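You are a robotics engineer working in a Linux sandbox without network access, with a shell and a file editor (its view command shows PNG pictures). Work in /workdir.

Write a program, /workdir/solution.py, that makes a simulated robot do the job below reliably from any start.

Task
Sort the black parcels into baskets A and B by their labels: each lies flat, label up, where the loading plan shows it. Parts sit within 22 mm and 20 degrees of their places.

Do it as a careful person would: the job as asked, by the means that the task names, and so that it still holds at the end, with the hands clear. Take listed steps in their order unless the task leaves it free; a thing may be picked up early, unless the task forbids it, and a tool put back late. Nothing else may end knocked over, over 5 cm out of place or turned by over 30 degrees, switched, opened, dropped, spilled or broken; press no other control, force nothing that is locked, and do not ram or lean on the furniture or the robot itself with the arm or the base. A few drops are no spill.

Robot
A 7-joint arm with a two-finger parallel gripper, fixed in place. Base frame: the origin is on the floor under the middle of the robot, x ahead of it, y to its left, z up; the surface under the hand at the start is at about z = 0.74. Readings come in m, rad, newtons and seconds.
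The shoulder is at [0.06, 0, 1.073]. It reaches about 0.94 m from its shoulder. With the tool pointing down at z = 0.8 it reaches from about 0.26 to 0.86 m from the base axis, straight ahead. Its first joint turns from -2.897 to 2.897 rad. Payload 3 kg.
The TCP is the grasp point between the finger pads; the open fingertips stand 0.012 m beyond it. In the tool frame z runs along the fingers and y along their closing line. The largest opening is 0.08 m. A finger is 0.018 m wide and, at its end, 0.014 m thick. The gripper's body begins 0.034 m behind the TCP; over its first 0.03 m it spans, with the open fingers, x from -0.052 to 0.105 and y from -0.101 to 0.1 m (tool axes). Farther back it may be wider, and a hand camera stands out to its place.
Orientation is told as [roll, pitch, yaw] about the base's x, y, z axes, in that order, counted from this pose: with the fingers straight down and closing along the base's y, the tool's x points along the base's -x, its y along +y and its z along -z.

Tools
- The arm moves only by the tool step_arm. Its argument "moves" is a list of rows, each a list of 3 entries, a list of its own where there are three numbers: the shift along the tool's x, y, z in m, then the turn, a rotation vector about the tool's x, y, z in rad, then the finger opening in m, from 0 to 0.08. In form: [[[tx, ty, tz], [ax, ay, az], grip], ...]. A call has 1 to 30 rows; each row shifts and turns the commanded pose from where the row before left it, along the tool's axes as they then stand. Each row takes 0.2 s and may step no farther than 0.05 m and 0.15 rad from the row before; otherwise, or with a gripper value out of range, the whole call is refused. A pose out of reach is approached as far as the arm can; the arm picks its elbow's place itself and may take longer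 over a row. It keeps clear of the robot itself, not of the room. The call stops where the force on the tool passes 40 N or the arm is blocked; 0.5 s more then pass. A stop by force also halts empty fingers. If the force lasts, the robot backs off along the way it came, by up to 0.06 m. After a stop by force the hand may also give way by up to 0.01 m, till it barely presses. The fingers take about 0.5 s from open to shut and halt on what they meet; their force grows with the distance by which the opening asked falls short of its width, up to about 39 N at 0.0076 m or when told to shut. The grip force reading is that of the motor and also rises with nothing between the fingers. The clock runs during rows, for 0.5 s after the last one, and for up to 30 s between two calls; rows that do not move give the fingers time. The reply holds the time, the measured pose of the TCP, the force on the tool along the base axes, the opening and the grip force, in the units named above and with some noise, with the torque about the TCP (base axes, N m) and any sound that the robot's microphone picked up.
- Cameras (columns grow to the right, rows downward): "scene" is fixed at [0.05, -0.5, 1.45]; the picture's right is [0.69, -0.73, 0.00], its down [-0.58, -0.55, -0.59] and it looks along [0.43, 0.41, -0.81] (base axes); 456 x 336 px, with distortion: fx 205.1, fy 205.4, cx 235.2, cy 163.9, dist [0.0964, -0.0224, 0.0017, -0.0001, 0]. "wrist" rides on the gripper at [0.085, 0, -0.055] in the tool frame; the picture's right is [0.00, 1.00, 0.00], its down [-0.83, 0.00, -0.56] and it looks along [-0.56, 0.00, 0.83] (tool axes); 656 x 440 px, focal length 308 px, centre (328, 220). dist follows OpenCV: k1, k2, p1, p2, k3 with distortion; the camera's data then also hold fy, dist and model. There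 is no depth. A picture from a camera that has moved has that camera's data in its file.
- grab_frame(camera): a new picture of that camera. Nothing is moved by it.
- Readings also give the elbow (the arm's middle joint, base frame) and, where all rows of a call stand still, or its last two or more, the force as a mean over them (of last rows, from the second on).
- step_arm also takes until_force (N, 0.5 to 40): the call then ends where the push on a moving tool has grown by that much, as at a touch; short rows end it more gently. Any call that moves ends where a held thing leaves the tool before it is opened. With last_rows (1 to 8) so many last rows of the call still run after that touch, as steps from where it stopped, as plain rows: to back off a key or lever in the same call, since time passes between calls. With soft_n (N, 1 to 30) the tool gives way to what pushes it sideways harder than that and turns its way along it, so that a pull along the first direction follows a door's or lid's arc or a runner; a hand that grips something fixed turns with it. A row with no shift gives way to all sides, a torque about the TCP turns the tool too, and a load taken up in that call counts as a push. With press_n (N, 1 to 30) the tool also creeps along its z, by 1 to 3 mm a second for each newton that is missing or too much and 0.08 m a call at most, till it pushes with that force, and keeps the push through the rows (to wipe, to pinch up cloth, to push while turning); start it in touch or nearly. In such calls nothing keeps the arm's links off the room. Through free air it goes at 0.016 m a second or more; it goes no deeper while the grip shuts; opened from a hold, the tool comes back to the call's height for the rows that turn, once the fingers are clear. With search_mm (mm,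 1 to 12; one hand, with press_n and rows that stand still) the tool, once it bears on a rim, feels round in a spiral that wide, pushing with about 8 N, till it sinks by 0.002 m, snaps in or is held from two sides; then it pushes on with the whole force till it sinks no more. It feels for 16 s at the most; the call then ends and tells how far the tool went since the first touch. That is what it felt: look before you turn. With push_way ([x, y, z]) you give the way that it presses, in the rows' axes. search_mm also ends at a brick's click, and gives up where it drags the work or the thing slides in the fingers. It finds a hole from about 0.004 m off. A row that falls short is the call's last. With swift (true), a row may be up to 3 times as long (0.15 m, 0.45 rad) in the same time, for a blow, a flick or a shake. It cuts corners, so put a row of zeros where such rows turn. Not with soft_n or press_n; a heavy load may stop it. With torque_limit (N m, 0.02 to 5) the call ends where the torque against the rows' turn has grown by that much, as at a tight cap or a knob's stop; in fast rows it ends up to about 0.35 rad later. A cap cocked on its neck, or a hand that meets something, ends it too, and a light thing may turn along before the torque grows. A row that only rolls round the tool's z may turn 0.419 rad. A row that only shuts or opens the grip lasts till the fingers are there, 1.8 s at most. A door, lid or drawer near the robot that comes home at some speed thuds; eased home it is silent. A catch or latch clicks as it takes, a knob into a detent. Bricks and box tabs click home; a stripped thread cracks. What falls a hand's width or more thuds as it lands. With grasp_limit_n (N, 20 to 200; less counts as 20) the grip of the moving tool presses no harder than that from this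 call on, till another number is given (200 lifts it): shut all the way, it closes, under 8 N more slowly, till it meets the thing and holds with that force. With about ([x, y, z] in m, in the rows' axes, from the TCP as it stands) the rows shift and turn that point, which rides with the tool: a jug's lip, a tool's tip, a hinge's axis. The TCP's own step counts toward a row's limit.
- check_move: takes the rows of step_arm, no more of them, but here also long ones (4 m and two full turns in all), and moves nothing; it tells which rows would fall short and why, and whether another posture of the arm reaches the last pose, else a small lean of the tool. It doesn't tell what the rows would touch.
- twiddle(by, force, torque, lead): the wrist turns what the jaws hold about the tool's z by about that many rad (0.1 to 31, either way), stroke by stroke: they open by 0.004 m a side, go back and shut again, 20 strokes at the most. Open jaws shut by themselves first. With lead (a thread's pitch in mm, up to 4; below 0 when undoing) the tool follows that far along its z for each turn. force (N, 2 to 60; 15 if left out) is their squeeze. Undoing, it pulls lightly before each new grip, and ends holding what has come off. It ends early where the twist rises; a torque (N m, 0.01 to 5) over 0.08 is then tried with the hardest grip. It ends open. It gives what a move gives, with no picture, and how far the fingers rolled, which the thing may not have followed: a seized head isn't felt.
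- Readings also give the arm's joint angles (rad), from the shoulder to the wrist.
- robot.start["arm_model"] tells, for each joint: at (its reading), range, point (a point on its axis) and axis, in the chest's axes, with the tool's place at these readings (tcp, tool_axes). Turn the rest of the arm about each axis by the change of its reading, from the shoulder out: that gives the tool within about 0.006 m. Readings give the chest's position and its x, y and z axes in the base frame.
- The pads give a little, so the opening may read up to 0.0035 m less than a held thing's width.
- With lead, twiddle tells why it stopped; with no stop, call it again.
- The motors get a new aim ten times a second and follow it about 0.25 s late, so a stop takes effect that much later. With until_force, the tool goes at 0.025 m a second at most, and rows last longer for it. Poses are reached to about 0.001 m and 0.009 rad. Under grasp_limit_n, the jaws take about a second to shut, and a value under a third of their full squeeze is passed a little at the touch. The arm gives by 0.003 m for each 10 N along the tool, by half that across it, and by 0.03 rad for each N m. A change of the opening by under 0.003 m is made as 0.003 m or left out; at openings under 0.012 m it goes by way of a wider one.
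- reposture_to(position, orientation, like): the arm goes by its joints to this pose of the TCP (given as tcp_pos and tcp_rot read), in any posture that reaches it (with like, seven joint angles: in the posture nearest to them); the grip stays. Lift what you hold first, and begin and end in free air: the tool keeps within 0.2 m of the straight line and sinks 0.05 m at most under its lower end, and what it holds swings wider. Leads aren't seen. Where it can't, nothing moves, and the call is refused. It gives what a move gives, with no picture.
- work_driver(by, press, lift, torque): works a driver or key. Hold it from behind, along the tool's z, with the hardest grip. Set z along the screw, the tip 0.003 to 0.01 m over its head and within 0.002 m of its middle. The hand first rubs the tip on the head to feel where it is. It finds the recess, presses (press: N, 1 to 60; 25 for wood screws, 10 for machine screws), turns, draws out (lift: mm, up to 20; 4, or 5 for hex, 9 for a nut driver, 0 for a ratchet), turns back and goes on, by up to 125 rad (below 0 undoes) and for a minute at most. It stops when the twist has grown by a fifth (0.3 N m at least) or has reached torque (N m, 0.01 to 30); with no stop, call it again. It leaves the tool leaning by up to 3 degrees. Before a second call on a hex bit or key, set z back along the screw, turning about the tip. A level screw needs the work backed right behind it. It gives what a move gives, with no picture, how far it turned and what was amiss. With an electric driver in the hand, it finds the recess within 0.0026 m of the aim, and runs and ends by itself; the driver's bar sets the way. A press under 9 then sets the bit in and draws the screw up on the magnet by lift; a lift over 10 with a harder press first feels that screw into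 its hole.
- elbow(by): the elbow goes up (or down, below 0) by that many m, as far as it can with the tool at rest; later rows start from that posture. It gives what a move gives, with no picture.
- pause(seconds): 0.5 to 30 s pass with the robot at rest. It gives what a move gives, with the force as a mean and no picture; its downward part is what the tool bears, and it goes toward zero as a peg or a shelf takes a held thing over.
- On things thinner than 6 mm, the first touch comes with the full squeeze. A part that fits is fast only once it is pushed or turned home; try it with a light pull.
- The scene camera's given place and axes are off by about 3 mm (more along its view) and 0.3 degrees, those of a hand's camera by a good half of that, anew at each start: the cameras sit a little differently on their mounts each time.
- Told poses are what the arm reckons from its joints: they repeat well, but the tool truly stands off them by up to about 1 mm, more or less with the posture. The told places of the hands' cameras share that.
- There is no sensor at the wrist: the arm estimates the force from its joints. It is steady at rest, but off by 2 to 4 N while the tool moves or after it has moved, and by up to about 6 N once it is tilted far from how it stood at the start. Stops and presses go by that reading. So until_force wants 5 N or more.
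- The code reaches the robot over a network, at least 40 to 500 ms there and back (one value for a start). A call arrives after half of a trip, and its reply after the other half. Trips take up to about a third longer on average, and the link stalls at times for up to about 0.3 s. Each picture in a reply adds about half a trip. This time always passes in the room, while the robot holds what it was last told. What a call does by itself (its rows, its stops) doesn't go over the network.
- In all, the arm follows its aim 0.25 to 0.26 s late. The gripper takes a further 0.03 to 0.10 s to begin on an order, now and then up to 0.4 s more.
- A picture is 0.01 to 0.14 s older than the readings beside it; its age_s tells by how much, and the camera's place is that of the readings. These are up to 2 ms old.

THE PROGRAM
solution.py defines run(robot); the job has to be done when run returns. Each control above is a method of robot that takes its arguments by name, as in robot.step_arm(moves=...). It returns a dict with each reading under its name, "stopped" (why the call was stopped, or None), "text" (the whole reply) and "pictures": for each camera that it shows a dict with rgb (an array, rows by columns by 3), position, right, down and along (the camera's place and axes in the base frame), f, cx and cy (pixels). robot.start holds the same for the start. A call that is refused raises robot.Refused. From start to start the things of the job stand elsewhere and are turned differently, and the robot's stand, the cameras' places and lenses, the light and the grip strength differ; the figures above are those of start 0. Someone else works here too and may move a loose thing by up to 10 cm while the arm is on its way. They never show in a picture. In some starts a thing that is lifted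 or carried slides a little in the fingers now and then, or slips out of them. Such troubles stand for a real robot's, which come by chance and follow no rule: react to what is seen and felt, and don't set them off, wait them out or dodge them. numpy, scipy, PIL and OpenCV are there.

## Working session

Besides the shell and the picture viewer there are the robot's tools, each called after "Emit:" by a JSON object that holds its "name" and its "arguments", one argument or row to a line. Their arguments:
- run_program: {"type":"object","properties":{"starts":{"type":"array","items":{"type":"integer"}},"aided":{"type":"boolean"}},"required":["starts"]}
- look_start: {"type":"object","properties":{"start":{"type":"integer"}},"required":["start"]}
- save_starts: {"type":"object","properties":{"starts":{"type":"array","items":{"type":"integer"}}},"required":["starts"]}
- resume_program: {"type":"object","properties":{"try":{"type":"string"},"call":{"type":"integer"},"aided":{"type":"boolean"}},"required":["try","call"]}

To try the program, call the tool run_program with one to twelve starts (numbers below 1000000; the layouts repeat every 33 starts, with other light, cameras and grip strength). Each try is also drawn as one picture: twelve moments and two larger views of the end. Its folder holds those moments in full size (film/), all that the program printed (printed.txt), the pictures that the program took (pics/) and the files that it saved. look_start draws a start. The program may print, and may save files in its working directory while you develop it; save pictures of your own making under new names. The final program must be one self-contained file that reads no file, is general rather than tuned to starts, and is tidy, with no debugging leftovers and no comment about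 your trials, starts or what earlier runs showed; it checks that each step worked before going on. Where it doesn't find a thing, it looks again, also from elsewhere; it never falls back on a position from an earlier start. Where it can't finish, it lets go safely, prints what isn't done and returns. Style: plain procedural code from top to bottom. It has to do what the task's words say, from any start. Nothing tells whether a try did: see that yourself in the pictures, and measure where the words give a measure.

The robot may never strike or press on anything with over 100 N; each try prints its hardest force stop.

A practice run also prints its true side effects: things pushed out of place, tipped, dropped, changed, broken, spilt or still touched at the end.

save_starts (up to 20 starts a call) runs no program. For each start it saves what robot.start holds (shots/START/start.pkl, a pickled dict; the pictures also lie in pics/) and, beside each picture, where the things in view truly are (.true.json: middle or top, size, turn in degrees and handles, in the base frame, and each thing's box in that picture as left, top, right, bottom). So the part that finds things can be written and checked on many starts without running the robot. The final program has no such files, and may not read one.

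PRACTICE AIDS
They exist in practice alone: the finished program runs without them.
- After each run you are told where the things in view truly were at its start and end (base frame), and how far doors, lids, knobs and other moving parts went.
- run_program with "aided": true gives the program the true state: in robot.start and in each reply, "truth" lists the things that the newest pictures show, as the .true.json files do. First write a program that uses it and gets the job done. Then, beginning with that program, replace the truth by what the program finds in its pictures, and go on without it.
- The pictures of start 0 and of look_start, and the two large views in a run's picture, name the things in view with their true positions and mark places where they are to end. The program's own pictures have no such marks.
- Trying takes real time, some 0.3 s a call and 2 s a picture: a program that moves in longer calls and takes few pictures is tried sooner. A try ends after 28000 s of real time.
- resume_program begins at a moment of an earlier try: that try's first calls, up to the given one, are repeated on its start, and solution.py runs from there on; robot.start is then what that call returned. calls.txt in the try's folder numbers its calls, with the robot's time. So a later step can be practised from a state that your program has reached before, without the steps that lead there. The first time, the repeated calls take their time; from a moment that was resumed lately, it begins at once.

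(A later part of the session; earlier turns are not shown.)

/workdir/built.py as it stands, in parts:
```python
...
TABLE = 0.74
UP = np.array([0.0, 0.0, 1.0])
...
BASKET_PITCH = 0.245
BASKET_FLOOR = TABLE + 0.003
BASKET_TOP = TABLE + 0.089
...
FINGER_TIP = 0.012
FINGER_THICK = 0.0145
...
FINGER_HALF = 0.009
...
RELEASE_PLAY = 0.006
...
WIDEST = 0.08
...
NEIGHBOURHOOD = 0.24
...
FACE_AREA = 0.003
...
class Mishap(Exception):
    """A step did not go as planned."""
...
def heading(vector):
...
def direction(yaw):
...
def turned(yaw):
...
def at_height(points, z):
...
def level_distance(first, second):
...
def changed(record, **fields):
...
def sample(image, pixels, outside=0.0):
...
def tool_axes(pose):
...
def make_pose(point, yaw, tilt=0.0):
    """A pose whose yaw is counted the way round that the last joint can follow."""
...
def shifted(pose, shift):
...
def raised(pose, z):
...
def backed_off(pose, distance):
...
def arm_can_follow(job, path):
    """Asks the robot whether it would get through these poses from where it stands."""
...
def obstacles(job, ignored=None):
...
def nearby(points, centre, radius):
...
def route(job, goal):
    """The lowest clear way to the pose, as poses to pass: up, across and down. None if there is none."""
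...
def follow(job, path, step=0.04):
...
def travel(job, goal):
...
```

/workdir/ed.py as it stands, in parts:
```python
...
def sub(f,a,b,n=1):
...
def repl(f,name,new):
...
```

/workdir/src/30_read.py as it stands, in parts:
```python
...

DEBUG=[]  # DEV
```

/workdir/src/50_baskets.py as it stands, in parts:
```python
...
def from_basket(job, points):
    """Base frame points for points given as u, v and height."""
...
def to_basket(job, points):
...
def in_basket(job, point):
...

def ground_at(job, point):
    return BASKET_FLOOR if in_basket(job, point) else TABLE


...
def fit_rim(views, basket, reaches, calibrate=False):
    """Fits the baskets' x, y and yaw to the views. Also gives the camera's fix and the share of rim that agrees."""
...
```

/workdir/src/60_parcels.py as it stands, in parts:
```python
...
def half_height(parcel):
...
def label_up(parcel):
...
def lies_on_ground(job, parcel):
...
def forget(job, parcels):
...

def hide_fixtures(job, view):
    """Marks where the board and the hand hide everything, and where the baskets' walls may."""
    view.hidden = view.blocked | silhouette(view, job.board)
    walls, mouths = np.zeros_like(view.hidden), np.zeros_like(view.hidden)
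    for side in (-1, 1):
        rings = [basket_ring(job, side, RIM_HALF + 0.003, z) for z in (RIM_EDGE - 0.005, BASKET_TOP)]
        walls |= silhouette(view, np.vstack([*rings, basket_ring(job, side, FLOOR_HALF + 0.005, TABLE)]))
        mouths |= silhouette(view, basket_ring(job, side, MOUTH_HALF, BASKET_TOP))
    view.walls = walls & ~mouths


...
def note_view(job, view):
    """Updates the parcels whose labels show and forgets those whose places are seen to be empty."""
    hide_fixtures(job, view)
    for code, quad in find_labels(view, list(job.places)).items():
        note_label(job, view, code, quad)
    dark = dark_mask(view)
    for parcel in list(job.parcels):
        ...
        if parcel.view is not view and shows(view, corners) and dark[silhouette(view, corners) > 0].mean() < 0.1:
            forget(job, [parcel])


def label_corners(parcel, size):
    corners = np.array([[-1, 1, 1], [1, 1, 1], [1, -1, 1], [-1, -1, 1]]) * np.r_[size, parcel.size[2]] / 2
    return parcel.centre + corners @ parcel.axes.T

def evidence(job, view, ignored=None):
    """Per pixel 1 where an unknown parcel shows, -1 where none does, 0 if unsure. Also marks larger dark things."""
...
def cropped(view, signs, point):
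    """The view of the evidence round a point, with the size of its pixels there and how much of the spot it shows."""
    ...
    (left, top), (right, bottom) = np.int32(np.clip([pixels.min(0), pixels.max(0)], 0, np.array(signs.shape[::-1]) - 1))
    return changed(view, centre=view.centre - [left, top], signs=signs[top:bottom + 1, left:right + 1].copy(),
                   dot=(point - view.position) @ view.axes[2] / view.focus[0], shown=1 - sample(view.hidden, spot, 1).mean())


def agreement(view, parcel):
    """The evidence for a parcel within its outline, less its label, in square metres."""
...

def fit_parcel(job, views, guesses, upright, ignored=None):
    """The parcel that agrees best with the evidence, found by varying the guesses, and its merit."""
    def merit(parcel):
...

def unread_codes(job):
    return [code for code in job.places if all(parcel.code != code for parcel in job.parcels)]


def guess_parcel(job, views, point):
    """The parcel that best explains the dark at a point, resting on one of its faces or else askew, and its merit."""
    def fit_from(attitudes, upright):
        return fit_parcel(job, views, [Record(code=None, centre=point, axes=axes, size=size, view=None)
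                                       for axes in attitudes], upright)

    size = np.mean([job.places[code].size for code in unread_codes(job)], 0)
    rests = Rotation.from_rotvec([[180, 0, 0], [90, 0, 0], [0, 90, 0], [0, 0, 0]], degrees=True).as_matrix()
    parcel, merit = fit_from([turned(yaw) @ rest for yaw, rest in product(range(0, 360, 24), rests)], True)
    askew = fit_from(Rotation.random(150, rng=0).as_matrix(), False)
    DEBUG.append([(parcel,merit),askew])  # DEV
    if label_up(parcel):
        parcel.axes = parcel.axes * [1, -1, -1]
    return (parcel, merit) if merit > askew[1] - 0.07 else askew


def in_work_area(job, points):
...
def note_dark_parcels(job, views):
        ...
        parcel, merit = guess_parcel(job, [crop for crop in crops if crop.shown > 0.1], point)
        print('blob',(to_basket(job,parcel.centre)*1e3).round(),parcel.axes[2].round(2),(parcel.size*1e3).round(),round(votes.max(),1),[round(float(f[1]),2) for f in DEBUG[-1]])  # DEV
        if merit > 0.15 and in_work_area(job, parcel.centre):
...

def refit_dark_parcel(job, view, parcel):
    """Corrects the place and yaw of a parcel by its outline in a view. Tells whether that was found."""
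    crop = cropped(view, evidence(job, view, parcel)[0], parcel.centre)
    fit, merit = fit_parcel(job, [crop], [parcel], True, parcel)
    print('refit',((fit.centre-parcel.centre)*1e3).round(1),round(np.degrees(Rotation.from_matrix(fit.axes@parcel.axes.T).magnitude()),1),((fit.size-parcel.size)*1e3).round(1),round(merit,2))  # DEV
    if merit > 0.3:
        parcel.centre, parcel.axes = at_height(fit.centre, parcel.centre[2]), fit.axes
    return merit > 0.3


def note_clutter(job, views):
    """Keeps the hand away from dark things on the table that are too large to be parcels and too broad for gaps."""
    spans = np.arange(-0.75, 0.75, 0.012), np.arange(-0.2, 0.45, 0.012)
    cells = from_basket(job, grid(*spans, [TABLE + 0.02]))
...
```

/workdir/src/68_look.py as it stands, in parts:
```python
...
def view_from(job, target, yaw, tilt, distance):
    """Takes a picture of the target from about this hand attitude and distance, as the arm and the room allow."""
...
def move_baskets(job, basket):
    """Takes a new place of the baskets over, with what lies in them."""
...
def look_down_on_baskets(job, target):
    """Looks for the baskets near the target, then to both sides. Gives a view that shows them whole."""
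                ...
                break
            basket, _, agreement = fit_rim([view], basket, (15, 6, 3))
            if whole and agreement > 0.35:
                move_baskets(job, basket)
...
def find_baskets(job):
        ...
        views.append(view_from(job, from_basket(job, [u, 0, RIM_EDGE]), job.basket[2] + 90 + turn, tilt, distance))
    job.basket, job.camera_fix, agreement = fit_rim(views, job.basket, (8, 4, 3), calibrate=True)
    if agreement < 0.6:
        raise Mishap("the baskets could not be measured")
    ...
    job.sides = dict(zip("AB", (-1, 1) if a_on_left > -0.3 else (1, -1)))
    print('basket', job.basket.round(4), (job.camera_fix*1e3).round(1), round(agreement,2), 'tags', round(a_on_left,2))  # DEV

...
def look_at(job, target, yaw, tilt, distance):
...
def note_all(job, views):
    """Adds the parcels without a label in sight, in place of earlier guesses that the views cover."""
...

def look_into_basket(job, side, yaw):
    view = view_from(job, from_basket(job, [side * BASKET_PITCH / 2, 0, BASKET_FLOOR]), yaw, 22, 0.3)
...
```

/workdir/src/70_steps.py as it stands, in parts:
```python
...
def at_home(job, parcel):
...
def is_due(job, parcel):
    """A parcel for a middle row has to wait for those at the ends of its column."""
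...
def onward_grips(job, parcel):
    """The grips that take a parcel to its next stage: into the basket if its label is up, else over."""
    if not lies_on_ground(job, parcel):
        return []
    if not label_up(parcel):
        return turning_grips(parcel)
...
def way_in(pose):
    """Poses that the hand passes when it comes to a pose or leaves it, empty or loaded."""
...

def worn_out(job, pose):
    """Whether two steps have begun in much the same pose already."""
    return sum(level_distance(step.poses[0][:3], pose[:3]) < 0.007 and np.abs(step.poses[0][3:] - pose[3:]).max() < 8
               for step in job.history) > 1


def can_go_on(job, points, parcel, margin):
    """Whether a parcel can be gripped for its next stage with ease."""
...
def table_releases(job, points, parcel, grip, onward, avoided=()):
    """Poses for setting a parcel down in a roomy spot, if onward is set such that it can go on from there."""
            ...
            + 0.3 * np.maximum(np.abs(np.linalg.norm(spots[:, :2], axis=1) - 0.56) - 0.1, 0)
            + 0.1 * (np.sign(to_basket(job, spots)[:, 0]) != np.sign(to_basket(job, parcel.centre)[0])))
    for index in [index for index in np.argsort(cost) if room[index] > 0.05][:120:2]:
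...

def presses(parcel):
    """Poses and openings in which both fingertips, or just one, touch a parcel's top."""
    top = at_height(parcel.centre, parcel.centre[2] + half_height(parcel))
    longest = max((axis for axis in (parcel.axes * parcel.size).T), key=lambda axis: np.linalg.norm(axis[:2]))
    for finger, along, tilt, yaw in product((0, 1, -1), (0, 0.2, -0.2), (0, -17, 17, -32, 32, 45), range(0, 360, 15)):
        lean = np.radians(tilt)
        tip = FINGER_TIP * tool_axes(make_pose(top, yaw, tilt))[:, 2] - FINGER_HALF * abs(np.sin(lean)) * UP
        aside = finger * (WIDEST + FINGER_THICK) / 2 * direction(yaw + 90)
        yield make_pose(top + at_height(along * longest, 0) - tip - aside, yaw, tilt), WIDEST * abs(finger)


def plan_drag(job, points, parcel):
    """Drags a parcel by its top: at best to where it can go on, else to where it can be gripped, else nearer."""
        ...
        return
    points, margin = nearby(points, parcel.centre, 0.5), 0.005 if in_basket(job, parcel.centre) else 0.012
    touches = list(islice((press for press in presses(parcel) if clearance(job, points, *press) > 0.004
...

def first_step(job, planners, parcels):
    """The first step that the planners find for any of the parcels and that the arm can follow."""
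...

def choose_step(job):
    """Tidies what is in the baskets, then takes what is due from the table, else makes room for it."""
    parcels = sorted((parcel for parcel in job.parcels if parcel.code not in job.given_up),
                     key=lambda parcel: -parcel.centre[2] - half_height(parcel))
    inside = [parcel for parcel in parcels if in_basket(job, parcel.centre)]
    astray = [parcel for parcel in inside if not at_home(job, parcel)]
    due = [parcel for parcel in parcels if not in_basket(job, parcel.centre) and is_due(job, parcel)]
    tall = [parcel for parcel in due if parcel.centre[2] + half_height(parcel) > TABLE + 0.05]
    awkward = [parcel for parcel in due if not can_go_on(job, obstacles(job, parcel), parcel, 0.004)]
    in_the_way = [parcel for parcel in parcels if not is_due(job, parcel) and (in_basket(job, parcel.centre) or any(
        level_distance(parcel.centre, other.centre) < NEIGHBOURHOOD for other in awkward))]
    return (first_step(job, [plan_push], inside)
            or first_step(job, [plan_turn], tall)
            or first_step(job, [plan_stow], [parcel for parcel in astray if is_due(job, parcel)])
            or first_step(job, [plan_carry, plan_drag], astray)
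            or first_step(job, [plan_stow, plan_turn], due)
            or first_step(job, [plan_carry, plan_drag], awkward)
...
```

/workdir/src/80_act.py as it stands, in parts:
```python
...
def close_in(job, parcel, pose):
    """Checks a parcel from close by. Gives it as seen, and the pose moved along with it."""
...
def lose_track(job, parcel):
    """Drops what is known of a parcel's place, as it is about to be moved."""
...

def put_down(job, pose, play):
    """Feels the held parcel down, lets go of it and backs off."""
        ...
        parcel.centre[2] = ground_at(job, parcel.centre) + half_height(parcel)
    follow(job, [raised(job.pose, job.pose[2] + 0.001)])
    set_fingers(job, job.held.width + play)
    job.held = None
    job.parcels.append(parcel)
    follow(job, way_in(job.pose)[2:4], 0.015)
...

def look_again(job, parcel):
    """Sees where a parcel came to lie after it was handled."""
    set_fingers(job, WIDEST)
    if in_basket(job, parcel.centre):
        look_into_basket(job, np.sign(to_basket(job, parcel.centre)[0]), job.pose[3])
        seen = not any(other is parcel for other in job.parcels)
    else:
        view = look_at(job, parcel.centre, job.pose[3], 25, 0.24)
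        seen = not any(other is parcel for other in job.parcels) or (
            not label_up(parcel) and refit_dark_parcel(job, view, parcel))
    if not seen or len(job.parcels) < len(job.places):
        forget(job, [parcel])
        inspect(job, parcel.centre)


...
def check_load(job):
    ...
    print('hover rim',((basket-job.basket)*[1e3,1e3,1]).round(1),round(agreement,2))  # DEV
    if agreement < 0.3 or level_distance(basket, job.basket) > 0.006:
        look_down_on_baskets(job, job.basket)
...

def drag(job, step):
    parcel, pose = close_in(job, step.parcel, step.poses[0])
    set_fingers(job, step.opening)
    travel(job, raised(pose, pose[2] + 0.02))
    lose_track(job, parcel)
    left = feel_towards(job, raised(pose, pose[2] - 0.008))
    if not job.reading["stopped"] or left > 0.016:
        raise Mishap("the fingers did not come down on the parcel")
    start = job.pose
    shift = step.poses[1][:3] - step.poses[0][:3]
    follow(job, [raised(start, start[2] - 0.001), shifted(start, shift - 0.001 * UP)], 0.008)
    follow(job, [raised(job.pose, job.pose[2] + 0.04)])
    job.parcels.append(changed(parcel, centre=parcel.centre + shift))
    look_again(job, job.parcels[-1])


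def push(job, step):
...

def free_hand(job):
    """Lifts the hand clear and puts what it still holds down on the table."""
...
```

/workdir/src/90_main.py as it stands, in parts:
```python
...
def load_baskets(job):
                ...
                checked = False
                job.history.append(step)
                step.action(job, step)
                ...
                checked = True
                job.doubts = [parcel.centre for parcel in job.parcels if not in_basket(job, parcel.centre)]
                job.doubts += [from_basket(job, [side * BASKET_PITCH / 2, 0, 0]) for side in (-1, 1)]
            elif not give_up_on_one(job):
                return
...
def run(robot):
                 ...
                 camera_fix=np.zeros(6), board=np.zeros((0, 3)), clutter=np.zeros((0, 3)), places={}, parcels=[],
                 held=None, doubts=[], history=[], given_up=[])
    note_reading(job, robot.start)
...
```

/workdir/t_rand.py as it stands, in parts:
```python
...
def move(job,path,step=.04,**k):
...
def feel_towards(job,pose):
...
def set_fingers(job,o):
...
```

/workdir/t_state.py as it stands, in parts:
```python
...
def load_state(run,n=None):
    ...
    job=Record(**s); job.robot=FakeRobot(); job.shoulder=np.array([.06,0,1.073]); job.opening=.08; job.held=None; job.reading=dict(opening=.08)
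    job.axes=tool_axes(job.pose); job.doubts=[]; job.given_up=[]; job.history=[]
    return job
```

View /workdir/v/a.png

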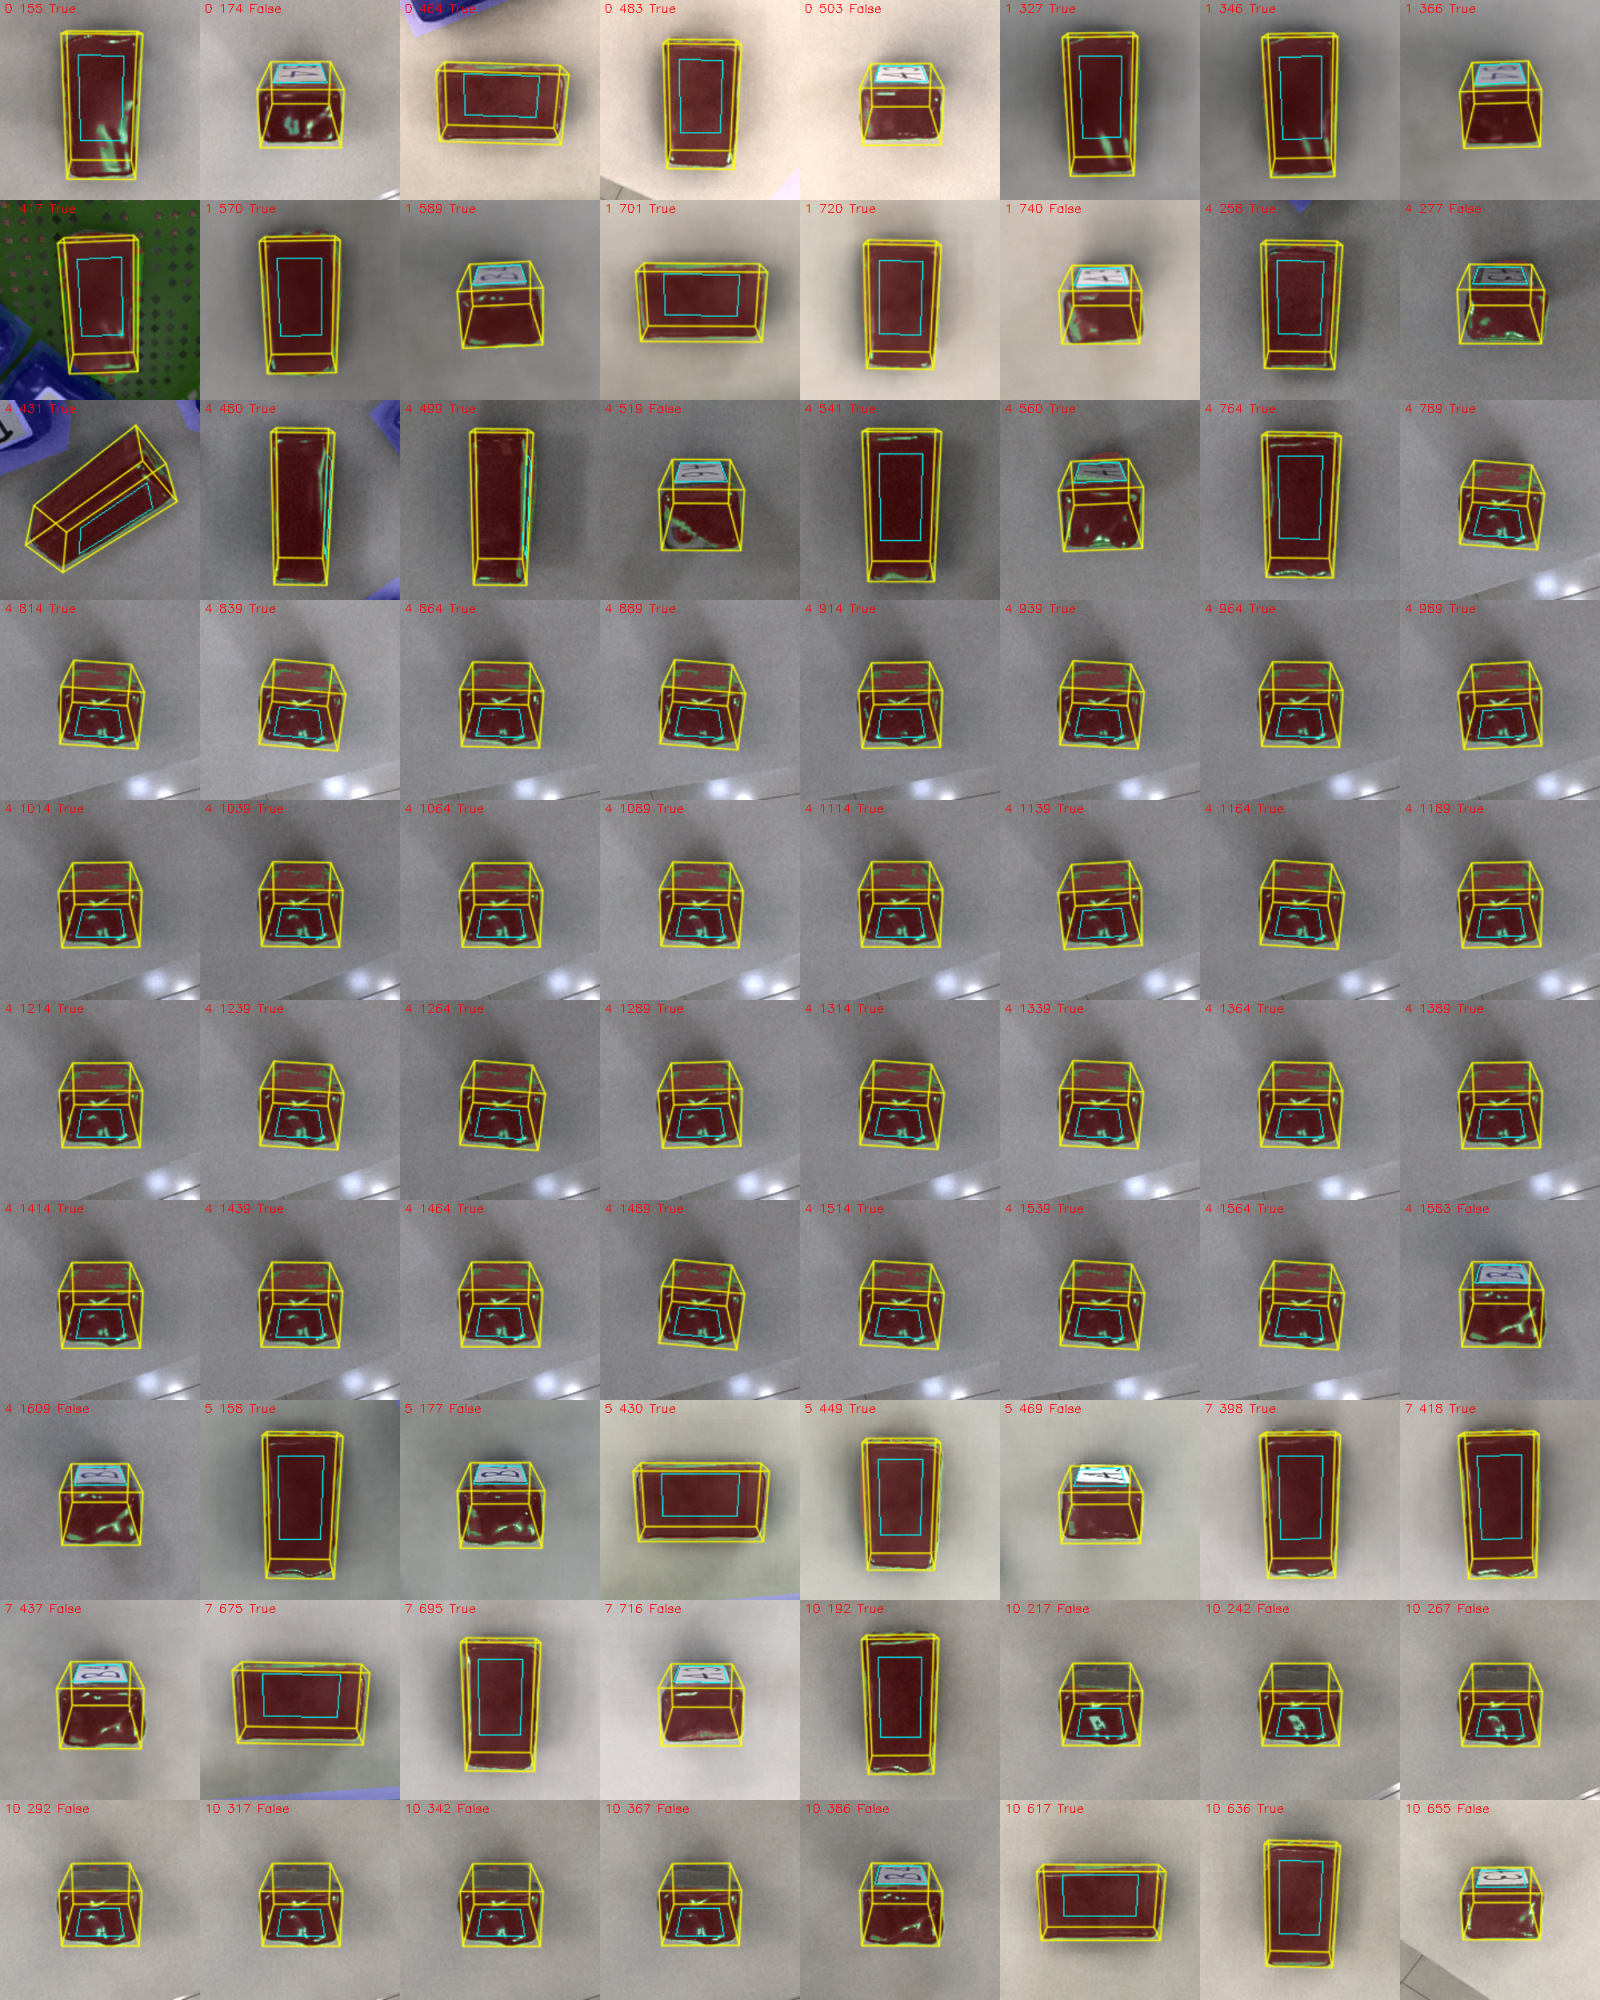

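```bash
cd /workdir && grep -A12 "== #192 " runs/012_start10/printed.txt | cut -c1-220; grep -A8 "== #367 " runs/012_start10/printed.txt | cut -c1-220; sed -n '218,243p' runs/012_start10/calls.txt | cut -c1-150
```

```text
== #192 t=294 cpu=15 n=13 carry None [-423.  -24.  753.] yaw 113 up [ 0.  0. -1.] size [72. 37. 26.] | [(-415, -42, 759, -67, 45), (-397, -70, 796, -127, -45)]
refit [ 1.2 -0. ] 0.7 [0.8 0.3 0.3] 0.0006
   #203 stopped: stopped in row 10: the force on the tool changed by as much as was asked; the commanded pose now lies on the row's line, as far along as the tool got [0.0081, 0.6685, 0.7958] [1.0, 1.0, 0.9]
refit [-0.3 -0.8] 2.0 [0.3 0.5 0.1] 0.0006
   #211 short: row 4, 5, 6, 7 (row 4: the arm would meet the robot's body; short by 0.002 m and 0.14 rad; another posture of 
   #212 short: row 4, 5, 6, 7 (row 4: the arm would meet the robot's body; short by 0.002 m and 0.14 rad; another posture of 
   #213 short: row 4, 5, 6, 7 (row 4: the arm would meet the robot's body; short by 0.002 m and 0.14 rad; another posture of 
   #214 short: row 4, 5, 6, 7 (row 4: the arm would meet the robot's body; short by 0.002 m and 0.14 rad; another posture of 
   #215 short: row 4, 5, 6, 7 (row 4: the arm would meet the robot's body; short by 0.002 m and 0.14 rad; another posture of 
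   #216 short: row 4, 5, 6, 7 (row 4: the arm would meet the robot's body; short by 0.002 m and 0.14 rad; another posture of 
== #217 t=327 cpu=16 n=13 carry None [-399.  -76.  776.] yaw 56 up [-1. -0. -0.] size [72. 37. 26.] | [(-399, -76, 796, -125, 0), (-400, -100, 796, -125, 0)]
refit [-4.  -0.7] -5.4 [-6.9  0.7 -0.3] 0.0016
   #228 stopped: stopped in row 9: the force on the tool changed by as much as was asked; the commanded pose now lies on the row's line, as far along as the tool got [-0.0149, 0.6505, 0.7946] [1.9, 1.7, 0.6]
== #367 t=475 cpu=23 n=13 carry None [-399.  -96.  776.] yaw -44 up [-1. -0. -0.] size [72. 37. 26.] | [(-399, -96, 796, -108, 0), (-400, -100, 796, -108, 0)]
refit [-3.6 -1.7] -5.6 [-6.9  0.7 -0.2] 0.0017
   #378 stopped: stopped in row 9: the force on the tool changed by as much as was asked; the commanded pose now lies on the row's line, as far along as the tool got [-0.0161, 0.6507, 0.7954] [0.6, 0.9, 0.4]
refit [3.8 1. ] 3.8 [0.1 0.5 0.1] 0.0005
== #386 t=501 cpu=24 n=13 carry None [-399.  -97.  776.] yaw 19 up [-1. -0. -0.] size [72. 37. 26.] | [(-400, -103, 796, 76, -45), (-414, -114, 759, -134, 45)]
refit [3.8 4.1] -2.1 [-8.1  1.4 -0.2] 0.0014
== #407 t=538 cpu=25 n=13 stow B4 [-399. -101.  754.] yaw 47 up [0. 0. 1.] size [74. 37. 27.] | [(-399, -101, 756, 47, 0), (170, 28, 759, 0, 0)]
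in hand [ 0.4  0.8 -0.1] 0.2
hover rim [-0.3 -0.3  0. ] 0.94
218 328.4 s check_move
219 330.6 s step_arm
220 330.7 s grab_frame
221 332.3 s step_arm
222 332.5 s check_move
223 334.5 s step_arm
224 337.1 s step_arm
225 338.5 s step_arm
226 338.6 s check_move
227 340.6 s step_arm
228 343.0 s step_arm
229 344.0 s step_arm
230 345.2 s step_arm
231 348.0 s step_arm
232 349.0 s step_arm
233 349.2 s check_move
234 351.6 s step_arm
235 351.7 s grab_frame
236 352.0 s check_move
237 352.1 s check_move
238 352.2 s check_move
239 352.6 s check_move
240 352.7 s check_move
241 352.9 s check_move
242 353.2 s check_move
243 353.4 s check_move
```

```bash
cd /workdir && rm -rf src_bak2 && cp -r src src_bak2 && python3 - <<'E'
from ed import *
# --- perception
sub('30_read.py','\nDEBUG=[]  # DEV\n','\n')
repl('60_parcels.py','fit_parcel','''
def fit_parcel(job, views, guesses, foot=None, ignored=None):
    """The parcel that agrees best with the evidence, and its merit. Given its foot's height, it is not tilted."""
    def merit(parcel):
        sunk = ground + half_height(parcel) - parcel.centre[2]
        overlap = (parcel.size / 2 - np.abs((points - parcel.centre) @ parcel.axes)).min(1).max(initial=sunk)
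        return (sum(agreement(view, parcel) for view in views) / shown / FACE_AREA - 20 * max(abs(overlap) - 0.003, 0)
                - 1.5 * (parcel.centre[2] - ground) - 8 * np.abs(sizes - parcel.size).sum(1).min())

    def varied(parcel):
        change = chance.normal(size=(3, 3)) * (chance.random((3, 3)) < 0.5) * np.exp(-3 * chance.random())
        turn = Rotation.from_rotvec(0.4 * change[0] * (1 if foot is None else UP)).as_matrix()
        parcel = changed(parcel, axes=turn @ parcel.axes, centre=parcel.centre + 0.012 * change[1],
                         size=parcel.size + 0.003 * change[2])
        if foot is not None:
            parcel.centre[2] = foot + half_height(parcel)
        return merit(parcel), parcel

    middle, chance = guesses[0].centre, np.random.default_rng(0)
    ground, points = ground_at(job, middle), nearby(obstacles(job, ignored), middle, 0.075)
    sizes = np.array([job.places[code].size for code in unread_codes(job)] or [guesses[0].size])
    shown = max(sum(view.shown for view in views), min(len(views), 2))
    fits = [(-np.inf, guess) for guess in guesses]
    for count, tries in ((len(fits), 6), (24, 20), (10, 40), (4, 80), (1, 150)):
        fits = sorted(fits, key=lambda fit: -fit[0])[:count]
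        for _ in range(tries):
            fits = [max(fit, varied(fit[1]), key=lambda fit: fit[0]) for fit in fits]
    return fits[0][::-1]
''')
repl('60_parcels.py','guess_parcel','''
def guess_parcel(job, views, point):
    """The parcel that best explains the dark at a point, resting on one of its faces or else askew, and its merit."""
    def guesses(attitudes):
        return [Record(code=None, centre=point, axes=axes, size=size, view=None) for axes in attitudes]

    size = np.mean([job.places[code].size for code in unread_codes(job)], 0)
    rests = Rotation.from_rotvec([[180, 0, 0], [90, 0, 0], [0, 90, 0], [0, 0, 0]], degrees=True).as_matrix()
    resting = guesses(turned(yaw) @ rest for yaw, rest in product(range(0, 360, 24), rests))
    parcel, merit = fit_parcel(job, views, resting, ground_at(job, point))
    askew = fit_parcel(job, views, guesses(Rotation.random(150, rng=0).as_matrix()))
    print('   merits', round(merit,2), round(askew[1],2), end=' ')  # DEV
    if label_up(parcel):
        parcel.axes = parcel.axes * [1, -1, -1]
    return (parcel, merit) if merit > askew[1] - 0.07 else askew
''')
sub('60_parcels.py',',round(votes.max(),1),[round(float(f[1]),2) for f in DEBUG[-1]])',',round(votes.max(),1))')
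repl('60_parcels.py','refit_dark_parcel','''
def refit_dark_parcel(job, view, parcel):
    """Corrects the place and yaw of a parcel by its outline in a view. Tells whether that was found."""
    crop = cropped(view, evidence(job, view, parcel)[0], parcel.centre)
    fit, _ = fit_parcel(job, [crop], [parcel], parcel.centre[2] - half_height(parcel), parcel)
    most = agreement(changed(crop, signs=np.abs(crop.signs)), fit)
    print('refit',((fit.centre-parcel.centre)*1e3).round(1),round(np.degrees(Rotation.from_matrix(fit.axes@parcel.axes.T).magnitude()),1),((fit.size-parcel.size)*1e3).round(1),np.round(np.array([agreement(crop,parcel),agreement(crop,fit)])/max(most,1e-9),2))  # DEV
    if agreement(crop, fit) < max(0.4 * most, 0.1 * FACE_AREA):
        return False
    if agreement(crop, fit) > agreement(crop, parcel) + 0.03 * most:
        parcel.centre, parcel.axes = at_height(fit.centre, parcel.centre[2]), fit.axes
    return True
''')
sub('60_parcels.py','''            forget(job, [parcel])


def label_corners''','''            forget(job, [parcel])
    if not unread_codes(job):
        forget(job, [parcel for parcel in job.parcels if parcel.code is None])


def label_corners''')
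sub('60_parcels.py','''def unread_codes(job):
    return [code for code in job.places if all(parcel.code != code for parcel in job.parcels)]


''','')
sub('60_parcels.py','''def hide_fixtures(''','''def unread_codes(job):
    return [code for code in job.places if all(parcel.code != code for parcel in job.parcels)]


def hide_fixtures(''')
sub('60_parcels.py','''    return changed(view, centre=view.centre - [left, top], signs=signs[top:bottom + 1, left:right + 1].copy(),
                   dot=(point - view.position) @ view.axes[2] / view.focus[0], shown=1 - sample(view.hidden, spot, 1).mean())''','''    return changed(view, centre=view.centre - [left, top], signs=signs[top:bottom + 1, left:right + 1].copy(),
                   dot=(point - view.position) @ view.axes[2] / view.focus[0],
                   shown=1 - sample(view.hidden, spot, 1).mean())''')
# --- looking
repl('68_look.py','look_into_basket','')
repl('68_look.py','inspect','''
def look_into_basket(job, point, yaw):
    """Looks into the basket that the point lies in, and checks on its rim that it still stands where it did."""
    middle = from_basket(job, [side_of(job, point) * BASKET_PITCH / 2, 0, BASKET_FLOOR])
    view = view_from(job, middle, yaw, 22, 0.3)
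    basket, _, share = fit_rim([view], job.basket, (12, 5, 3))
    if share > 0.6:
        move_baskets(job, basket)
    else:
        view = look_down_on_baskets(job, job.basket)
    note_view(job, view)
    return view


def inspect(job, point):
    """Takes a fresh look at what lies round a point, from three sides."""
    target = at_height(point, TABLE + 0.02)
    turns = (75, 0, -75) if job.pose[3] > heading(target) else (-75, 0, 75)
    views = [look_into_basket(job, point, job.pose[3])] if in_basket(job, point) else []
    note_all(job, views + [look_at(job, target, heading(target) + turn, 12, 0.28) for turn in turns])


def check_baskets(job):
    """Reads anew what lies in the baskets, trusting nothing that was seen earlier."""
    for side in (-1, 1):
        forget(job, [parcel for parcel in job.parcels
                     if in_basket(job, parcel.centre) and side_of(job, parcel.centre) == side])
        inspect(job, from_basket(job, [side * BASKET_PITCH / 2, 0, 0]))
''')
sub('50_baskets.py','def ground_at(','''def side_of(job, point):
    return 1 if to_basket(job, point)[0] > 0 else -1


def ground_at(''')
sub('68_look.py','basket, _, agreement = fit_rim([view], basket, (15, 6, 3))\n            if whole and agreement > 0.35','basket, _, share = fit_rim([view], basket, (15, 6, 3))\n            if whole and share > 0.35')
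sub('68_look.py','job.camera_fix, agreement = fit_rim(views, job.basket, (8, 4, 3), calibrate=True)\n    if agreement <','job.camera_fix, share = fit_rim(views, job.basket, (8, 4, 3), calibrate=True)\n    if share <')
sub('68_look.py',"round(agreement,2), 'tags'","round(share,2), 'tags'")
sub('80_act.py','basket, _, agreement = fit_rim','basket, _, share = fit_rim'); sub('80_act.py','round(agreement,2)','round(share,2)'); sub('80_act.py','if agreement < 0.3','if share < 0.3')
# --- planning
repl('70_steps.py','worn_out','''
def worn_out(job, pose):
    """Whether much the same pose has been tried twice already."""
    return sum(level_distance(tried[:3], pose[:3]) < 0.007 and np.abs(tried[3:] - pose[3:]).max() < 8
               for tried in job.tried) > 1
''')
repl('70_steps.py','presses','''
def presses(parcel):
    """Poses and openings in which both fingertips, or just one, touch a parcel's top."""
    longest = max((parcel.axes * parcel.size).T, key=lambda axis: np.linalg.norm(axis[:2]))
    for finger, along, tilt, yaw in product((0, 1, -1), (0, 0.2, -0.2), (0, -17, 17, -32, 32, 45), range(0, 360, 15)):
        rise = np.min((parcel.size / 2 - along * longest @ parcel.axes * np.sign(parcel.axes[2]))
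                      / np.maximum(np.abs(parcel.axes[2]), 1e-6))
        top = parcel.centre + along * longest + rise * UP
        tip = FINGER_TIP * tool_axes(make_pose(top, yaw, tilt))[:, 2] - FINGER_HALF * abs(direction(tilt)[1]) * UP
        aside = finger * (WIDEST + FINGER_THICK) / 2 * direction(yaw + 90)
        yield make_pose(top - tip - aside, yaw, tilt), WIDEST * abs(finger)
''')
sub('70_steps.py','''    if not lies_on_ground(job, parcel):
        return
    points, margin''','''    points, margin''')
repl('70_steps.py','first_step','''
def arm_can_visit(job, poses):
    return arm_can_follow(job, [way_in(pose)[index] for pose in poses for index in (3, 2, 0, 4)])


def first_step(job, planners, parcels):
    """The first step that the planners find for any of the parcels and that the arm can follow."""
    for planner, parcel in product(planners, parcels):
        steps = (step for step in planner(job, obstacles(job, parcel), parcel) if not worn_out(job, step.poses[0]))
        for step in islice(steps, 6):
            if arm_can_visit(job, step.poses[:2]):
                return step
            if not arm_can_visit(job, step.poses[:1]):
                job.tried += [step.poses[0]] * 2
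    return None


def make_room(job, due, waiting):
    """Moves a parcel that is due but lies awkwardly, or else one that is in its way."""
    awkward = [parcel for parcel in due if not can_go_on(job, obstacles(job, parcel), parcel, 0.004)]
    in_the_way = [parcel for parcel in waiting if in_basket(job, parcel.centre)
                  or any(level_distance(parcel.centre, other.centre) < NEIGHBOURHOOD for other in awkward)]
    return (first_step(job, [plan_carry, plan_drag], awkward)
            or first_step(job, [partial(plan_carry, avoided=awkward)], in_the_way))
''')
repl('70_steps.py','choose_step','''
def choose_step(job):
    """Tidies what is in the baskets, then takes what is due from the table, else makes room for it."""
    parcels = sorted((parcel for parcel in job.parcels if parcel.code not in job.given_up),
                     key=lambda parcel: -parcel.centre[2] - half_height(parcel))
    inside = [parcel for parcel in parcels if in_basket(job, parcel.centre)]
    astray = [parcel for parcel in inside if not at_home(job, parcel)]
    due = [parcel for parcel in parcels if not in_basket(job, parcel.centre) and is_due(job, parcel)]
    tall = [parcel for parcel in due if parcel.centre[2] + half_height(parcel) > TABLE + 0.05]
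    return (first_step(job, [plan_push], inside)
            or first_step(job, [plan_turn], tall)
            or first_step(job, [plan_stow], [parcel for parcel in astray if is_due(job, parcel)])
            or first_step(job, [plan_carry, plan_drag], astray)
            or first_step(job, [plan_stow, plan_turn], due)
            or make_room(job, due, [parcel for parcel in parcels if not is_due(job, parcel)]))
''')
sub('70_steps.py','(np.sign(to_basket(job, spots)[:, 0]) != np.sign(to_basket(job, parcel.centre)[0]))','(side_of(job, parcel.centre) * to_basket(job, spots)[:, 0] < 0)')
# --- acting
repl('80_act.py','look_again','''
def look_again(job, parcel):
    """Sees where a parcel came to lie after it was handled."""
    set_fingers(job, WIDEST)
    if in_basket(job, parcel.centre):
        view = look_into_basket(job, parcel.centre, job.pose[3])
    else:
        view = look_at(job, parcel.centre, job.pose[3], 25, 0.24)
    seen = not any(other is parcel for other in job.parcels) or (
        lies_on_ground(job, parcel) and not label_up(parcel) and refit_dark_parcel(job, view, parcel))
    if not seen or len(job.parcels) < len(job.places):
        forget(job, [parcel])
        inspect(job, parcel.centre)
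''')
repl('80_act.py','drag','''
def drag(job, step):
    parcel, pose = close_in(job, step.parcel, step.poses[0])
    set_fingers(job, step.opening)
    travel(job, raised(pose, pose[2] + 0.025))
    lose_track(job, parcel)
    feel_towards(job, raised(pose, pose[2] - 0.008))
    if not job.reading["stopped"] or job.pose[2] > pose[2] + 0.016:
        raise Mishap("the fingers did not come down on the parcel")
    start = raised(job.pose, np.clip(pose[2], job.pose[2] - 0.0025, job.pose[2]) - 0.0015)
    shift = step.poses[1][:3] - step.poses[0][:3]
    follow(job, [start, shifted(start, shift)], 0.008)
    follow(job, [raised(job.pose, job.pose[2] + 0.04)])
    job.parcels.append(changed(parcel, centre=parcel.centre + shift))
    look_again(job, job.parcels[-1])
''')
repl('80_act.py','free_hand','''
def lift_clear(job):
    if job.pose[2] < BASKET_TOP:
        away = backed_off(job.pose, 0.035)
        move(job, [away, raised(away, max(away[2], BASKET_TOP + 0.03))], 0.02)


def free_hand(job):
    """Lifts the hand clear and sets what it still holds down: on a free spot, or failing that right below."""
    set_fingers(job, job.opening)
    if job.reading["opening"] < 0.012:
        job.held = None
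    job.doubts.append(job.pose[:3])
    lift_clear(job)
    if job.held is not None:
        job.held.width = job.reading["opening"]
        releases = islice(table_releases(job, obstacles(job), job.held.parcel, job.held, False), 12)
        pose = next((pose for pose in releases
                     if not worn_out(job, pose) and route(job, raised(pose, pose[2] + 0.035))), None)
        if pose is None:
            feel_towards(job, raised(job.pose, TABLE + FINGER_TIP))
            let_go(job, RELEASE_PLAY)
            lift_clear(job)
        else:
            job.tried.append(pose)
            forget(job, [put_down(job, pose, 0.016)])
        job.doubts.append(job.pose[:3])
    set_fingers(job, WIDEST)
''')
sub('80_act.py','''    follow(job, [raised(job.pose, job.pose[2] + 0.001)])
    set_fingers(job, job.held.width + play)
    job.held = None
    job.parcels''','''    let_go(job, play)
    job.parcels''')
sub('80_act.py','def put_down(','''def let_go(job, play):
    move(job, [raised(job.pose, job.pose[2] + 0.001)])
    set_fingers(job, job.held.width + play)
    job.held = None


def put_down(''')
sub('90_main.py','job.history.append(step)','job.tried.append(step.poses[0])')
sub('90_main.py','history=[]','tried=[]')
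sub('90_main.py','''                job.doubts = [parcel.centre for parcel in job.parcels if not in_basket(job, parcel.centre)]
                job.doubts += [from_basket(job, [side * BASKET_PITCH / 2, 0, 0]) for side in (-1, 1)]
''','''                check_baskets(job)
                job.doubts = [parcel.centre for parcel in job.parcels if not in_basket(job, parcel.centre)]
''')
sub('/workdir/t_state.py','job.history=[]','job.tried=[]')
E
./build.sh dev; cat t_rand.py
```

```text
1792 solution.py
# dry run of the whole loading loop on random layouts, with perfect sight and no physics
from t_state import *
import time, io, contextlib, multiprocessing as mp
from collections import Counter
B=built; B.STEPS_PER_PARCEL=4
RUNS=['011_start10','011_start2','011_start3','011_start6','012_start0','012_start1','012_start4','012_start5','012_start7']
def first(run):
    S=pickle.load(open(f'runs/{run}/states.pkl','rb')); return load_state(run,S[0]['n'])
BASE=[first(r) for r in RUNS]
SPOTS={c:[] for c in CODES}
for j in BASE:
    for p in j.parcels:
        uv=to_basket(j,p.centre)[:2]
        if abs(uv[0])<.6 and -.2<uv[1]<.4: SPOTS[p.code or ('A3' if uv[0]>0 else 'B4')].append(uv)
def mk(job,code,uv,yaw,state='up'):
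    size=np.array(SIZES[code]); R=turned(job.basket[2]+yaw)
    R=R@dict(up=np.eye(3),down=np.diag([1,-1,-1.]),side=Rotation.from_euler('x',90,degrees=True).as_matrix(),end=Rotation.from_euler('y',90,degrees=True).as_matrix())[state]
    p=Record(code=code if state=='up' else None,true=code,centre=from_basket(job,[*uv,0.]),axes=R,size=size,view=None)
    p.centre[2]=ground_at(job,p.centre)+half_height(p); return p
def layout(seed,wild):
    rng=np.random.default_rng(seed); job=first(RUNS[seed%len(RUNS)]); job.parcels=[]
    for c in CODES: job.places[c].size=np.array(SIZES[c])
    for c in rng.permutation(CODES):
        for k in range(500):
            uv=SPOTS[c][rng.integers(len(SPOTS[c]))]+rng.uniform(-1,1,2)*(.025+k*.0003)
            st='down' if c in('A3','B4') else 'up'
            if wild and rng.random()<.25: st=rng.choice(['down','side','end'])
            p=mk(job,str(c),uv,rng.uniform(-180,180),st)
            if np.linalg.norm(p.centre[:2])<.93 and uv[1]>-.16 and uv[0]<.51 and parcel_clearance(obstacles(job),p)>(.004 if wild else .012) and not in_basket(job,p.centre): break
        job.parcels.append(p)
    job.table=outline_table(job); return job
def move(job,path,step=.04,**k):
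    for a,b in zip([job.pose,*path],path):
        job.rows+=len(between(a,b,step,7))+1
        if not in_reach(job,b): job.reading['stopped']='reach'; return False
    job.pose=np.array(path[-1]); job.axes=tool_axes(job.pose); job.reading['stopped']=None; return True
def feel_towards(job,pose):
    who=sys._getframe(1).f_code.co_name
    left={'put_down':.004,'drag':.008}.get(who,0)
    move(job,[raised(pose,pose[2]+left)]); job.reading['stopped']='touch' if left else None; return left
def set_fingers(job,o):
    job.opening=o; f=sys._getframe(1)
    job.reading['opening']=f.f_locals['grip'].width if f.f_code.co_name=='pick_up' and o==0 else o
def note_view(job,view):
    for p in job.parcels:
        if label_up(p): p.view=view; p.code=p.true
def look_again(job,p):
    set_fingers(job,WIDEST)
    if in_basket(job,p.centre): v=B.view_from(job, from_basket(job, [np.sign(to_basket(job,p.centre)[0]) * BASKET_PITCH / 2, 0, BASKET_FLOOR]), job.pose[3], 22, 0.3)
    else: v=B.view_from(job,p.centre,job.pose[3],25,.24)
    note_view(job,v)
def push(job,step):
    p=step.parcel; pl=job.places[p.code]; B.travel(job,raised(step.poses[0],BASKET_TOP+.005))
    p.centre=from_basket(job,[to_basket(job,p.centre)[0],np.sign(pl.v)*push_aim(job,p),p.centre[2]])
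def dev_step(job,step):
    if step is None: return
    p=step.parcel; name=step.action.__name__
    if name=='carry' and step.grip.turn: name='turn'
    job.log.append(name); uv=lambda q:(to_basket(job,q[:3])*1e3).round()
    if name!='push': print(name,p.true,uv(p.centre),round(wrap(heading(p.axes[:,0])-job.basket[2])),'r',np.linalg.norm(p.centre[:2]).round(2),'|',[(*uv(q).astype(int).tolist(),round(wrap(q[3]-job.basket[2])),round(q[4])) for q in step.poses])
for n,f in dict(move=move,feel_towards=feel_towards,set_fingers=set_fingers,note_view=note_view,look_again=look_again,push=push,dev_step=dev_step,
    take_view=lambda j:object(),refit_dark_parcel=lambda *a:True,check_load=lambda j:None,inspect=lambda *a,**k:None,search=lambda *a,**k:None,check_all=lambda *a,**k:None).items(): setattr(B,n,f)
def simulate(job):
    job.log=[]; job.rows=0; job.left=[]; out=io.StringIO(); t=time.time()
    with contextlib.redirect_stdout(out): B.load_baskets(job)
    left=[(p.true,(to_basket(job,p.centre)[:2]*1e3).round().tolist(),round(wrap(heading(p.axes[:,0])-job.basket[2])),round(float(np.linalg.norm(p.centre[:2])),2),p.axes[2].round(1).tolist()) for p in job.parcels if not at_home(job,p)]
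    c=Counter(job.log); c['mishap']=out.getvalue().count('Trying again')
    return left,{k:v for k,v in c.items() if v and k not in('push',)},round(time.time()-t),out.getvalue()
def one(a):
    cv2.setNumThreads(1); r=simulate(layout(*a)); print(a[0],RUNS[a[0]%len(RUNS)][4:],*r[:3],flush=True); return r
def draw(job,f='v/a.png'):
    im=np.full((700,1400,3),255,np.uint8); px=lambda P:np.int32((to_basket(job,P)[...,:2]*[1000,-1000]+[700,450]))
    J=changed(job,parcels=[])
    for q in px(obstacles(J)): cv2.circle(im,tuple(q),1,(0,140,0),-1)
    for p in job.parcels:
        cv2.polylines(im,[cv2.convexHull(px(corners_of(p)))],True,(0,0,0),2); cv2.putText(im,p.code or getattr(p,'true','?').lower(),tuple(px(p.centre)+[-12,5]),0,.55,(0,0,255),1)
    cv2.polylines(im,[px(at_height(job.table[:,0].astype(float),0))],True,(255,0,0),1)
    for r in (.8,.86): cv2.circle(im,tuple(px(np.zeros(3))),int(r*1000),(200,200,200),1)
    cv2.imwrite(f,im)
if __name__=='__main__':
    wild=sys.argv[1]=='w'
    if len(sys.argv)==3:
        job=layout(int(sys.argv[2]),wild); draw(job); r=simulate(job); print(r[3],*r[:3]); draw(job,'v/b.png')
    else:
        with mp.Pool(2) as p: R=p.map(one,[(s,wild) for s in range(int(sys.argv[2]),int(sys.argv[3]))],1)
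        print('failed',sum(bool(r[0]) for r in R),'of',len(R))
```

```bash
cd /workdir && sed -i 's/check_all=lambda/check_baskets=lambda/' t_rand.py && OMP_NUM_THREADS=1 timeout 500 python3 t_rand.py n 0 8; OMP_NUM_THREADS=1 python3 t_refit.py 012_start0 012_start10 | grep new | cut -c1-100; python3 -m pyflakes solution.py; python3 -c "import pyflakes"
```

```text
0 start10 [] {'stow': 13, 'turn': 4, 'carry': 3, 'drag': 2} 22
1 start2 [] {'stow': 13, 'turn': 4, 'carry': 4, 'drag': 1} 23
2 start3 [] {'stow': 13, 'turn': 4, 'carry': 3, 'drag': 2} 24
3 start6 [] {'stow': 13, 'turn': 4, 'carry': 4, 'drag': 2} 25
4 start0 [] {'stow': 13, 'turn': 4, 'carry': 3, 'drag': 1} 21
5 start1 [] {'stow': 13, 'turn': 4, 'carry': 4, 'drag': 3} 27
6 start4 [] {'stow': 13, 'turn': 4, 'carry': 2, 'drag': 3} 23
7 start5 [] {'stow': 13, 'carry': 3, 'turn': 4, 'drag': 1} 19
failed 0 of 8
     new: refit [-1.7 -1.6  0.1] 0.4 [0.9 0.2 0.3] [0.84 0.9 ]
     new: refit [0.3 0.2 0. ] 3.5 [ 0.   0.3 -0.4] [0.72 0.74]
     new: refit [ 1.2  0.4 -0.5] 1.6 [ 0.7 -0.3 -1.1] [0.92 0.96]
     new: refit [ 1.5  0.1 -0.5] 0.5 [ 0.4  0.9 -1. ] [0.92 0.97]
     new: refit [ 0.2 -0.4  0.4] 0.9 [ 0.7  1.1 -2.3] [0.69 0.76]
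     new: refit [ 1.  -0.6  0.1] 0.7 [2.8 0.6 0.2] [0.91 0.94]
     new: refit [-1.   0.1  1. ] 0.3 [ 1.9  0.6 -1.4] [0.4  0.43]
     new: refit [-2.7  0.6  1.4] 6.1 [ 2.8  0.6 -6.4] [0.39 0.52]
     new: refit [-1.7  0.1  1.1] 0.4 [ 2.2  0.5 -2.2] [0.38 0.42]
     new: refit [-1.5  0.1  1.4] 4.2 [ 2.7  0.5 -3.7] [0.41 0.47]
     new: refit [-1.6 -0.3  1.4] 1.1 [ 2.8  0.6 -5.1] [0.42 0.51]
     new: refit [-1.2  0.3  1.3] 3.5 [ 2.5  0.5 -2.9] [0.4  0.46]
     new: refit [-2.2 -0.2  1.3] 5.0 [ 2.5  0.7 -5.4] [0.42 0.53]
     new: refit [-0.8  0.9  1.2] 1.2 [ 2.4  0.5 -0.3] [0.7  0.73]
     new: refit [-0.9 -2.1  0.6] 0.4 [0.7 0.6 1.1] [0.89 0.96]
     new: refit [ 0.5 -1.1  0.9] 1.9 [0.6 0.9 1.8] [0.91 0.95]
     new: refit [0.4 0.1 0.4] 0.3 [0.7 0.9 1.9] [0.71 0.74]
python3.13: No module named pyflakes
Traceback (most recent call last):
  File "<string>", line 1, in <module>
    import pyflakes
ModuleNotFoundError: No module named 'pyflakes'
```

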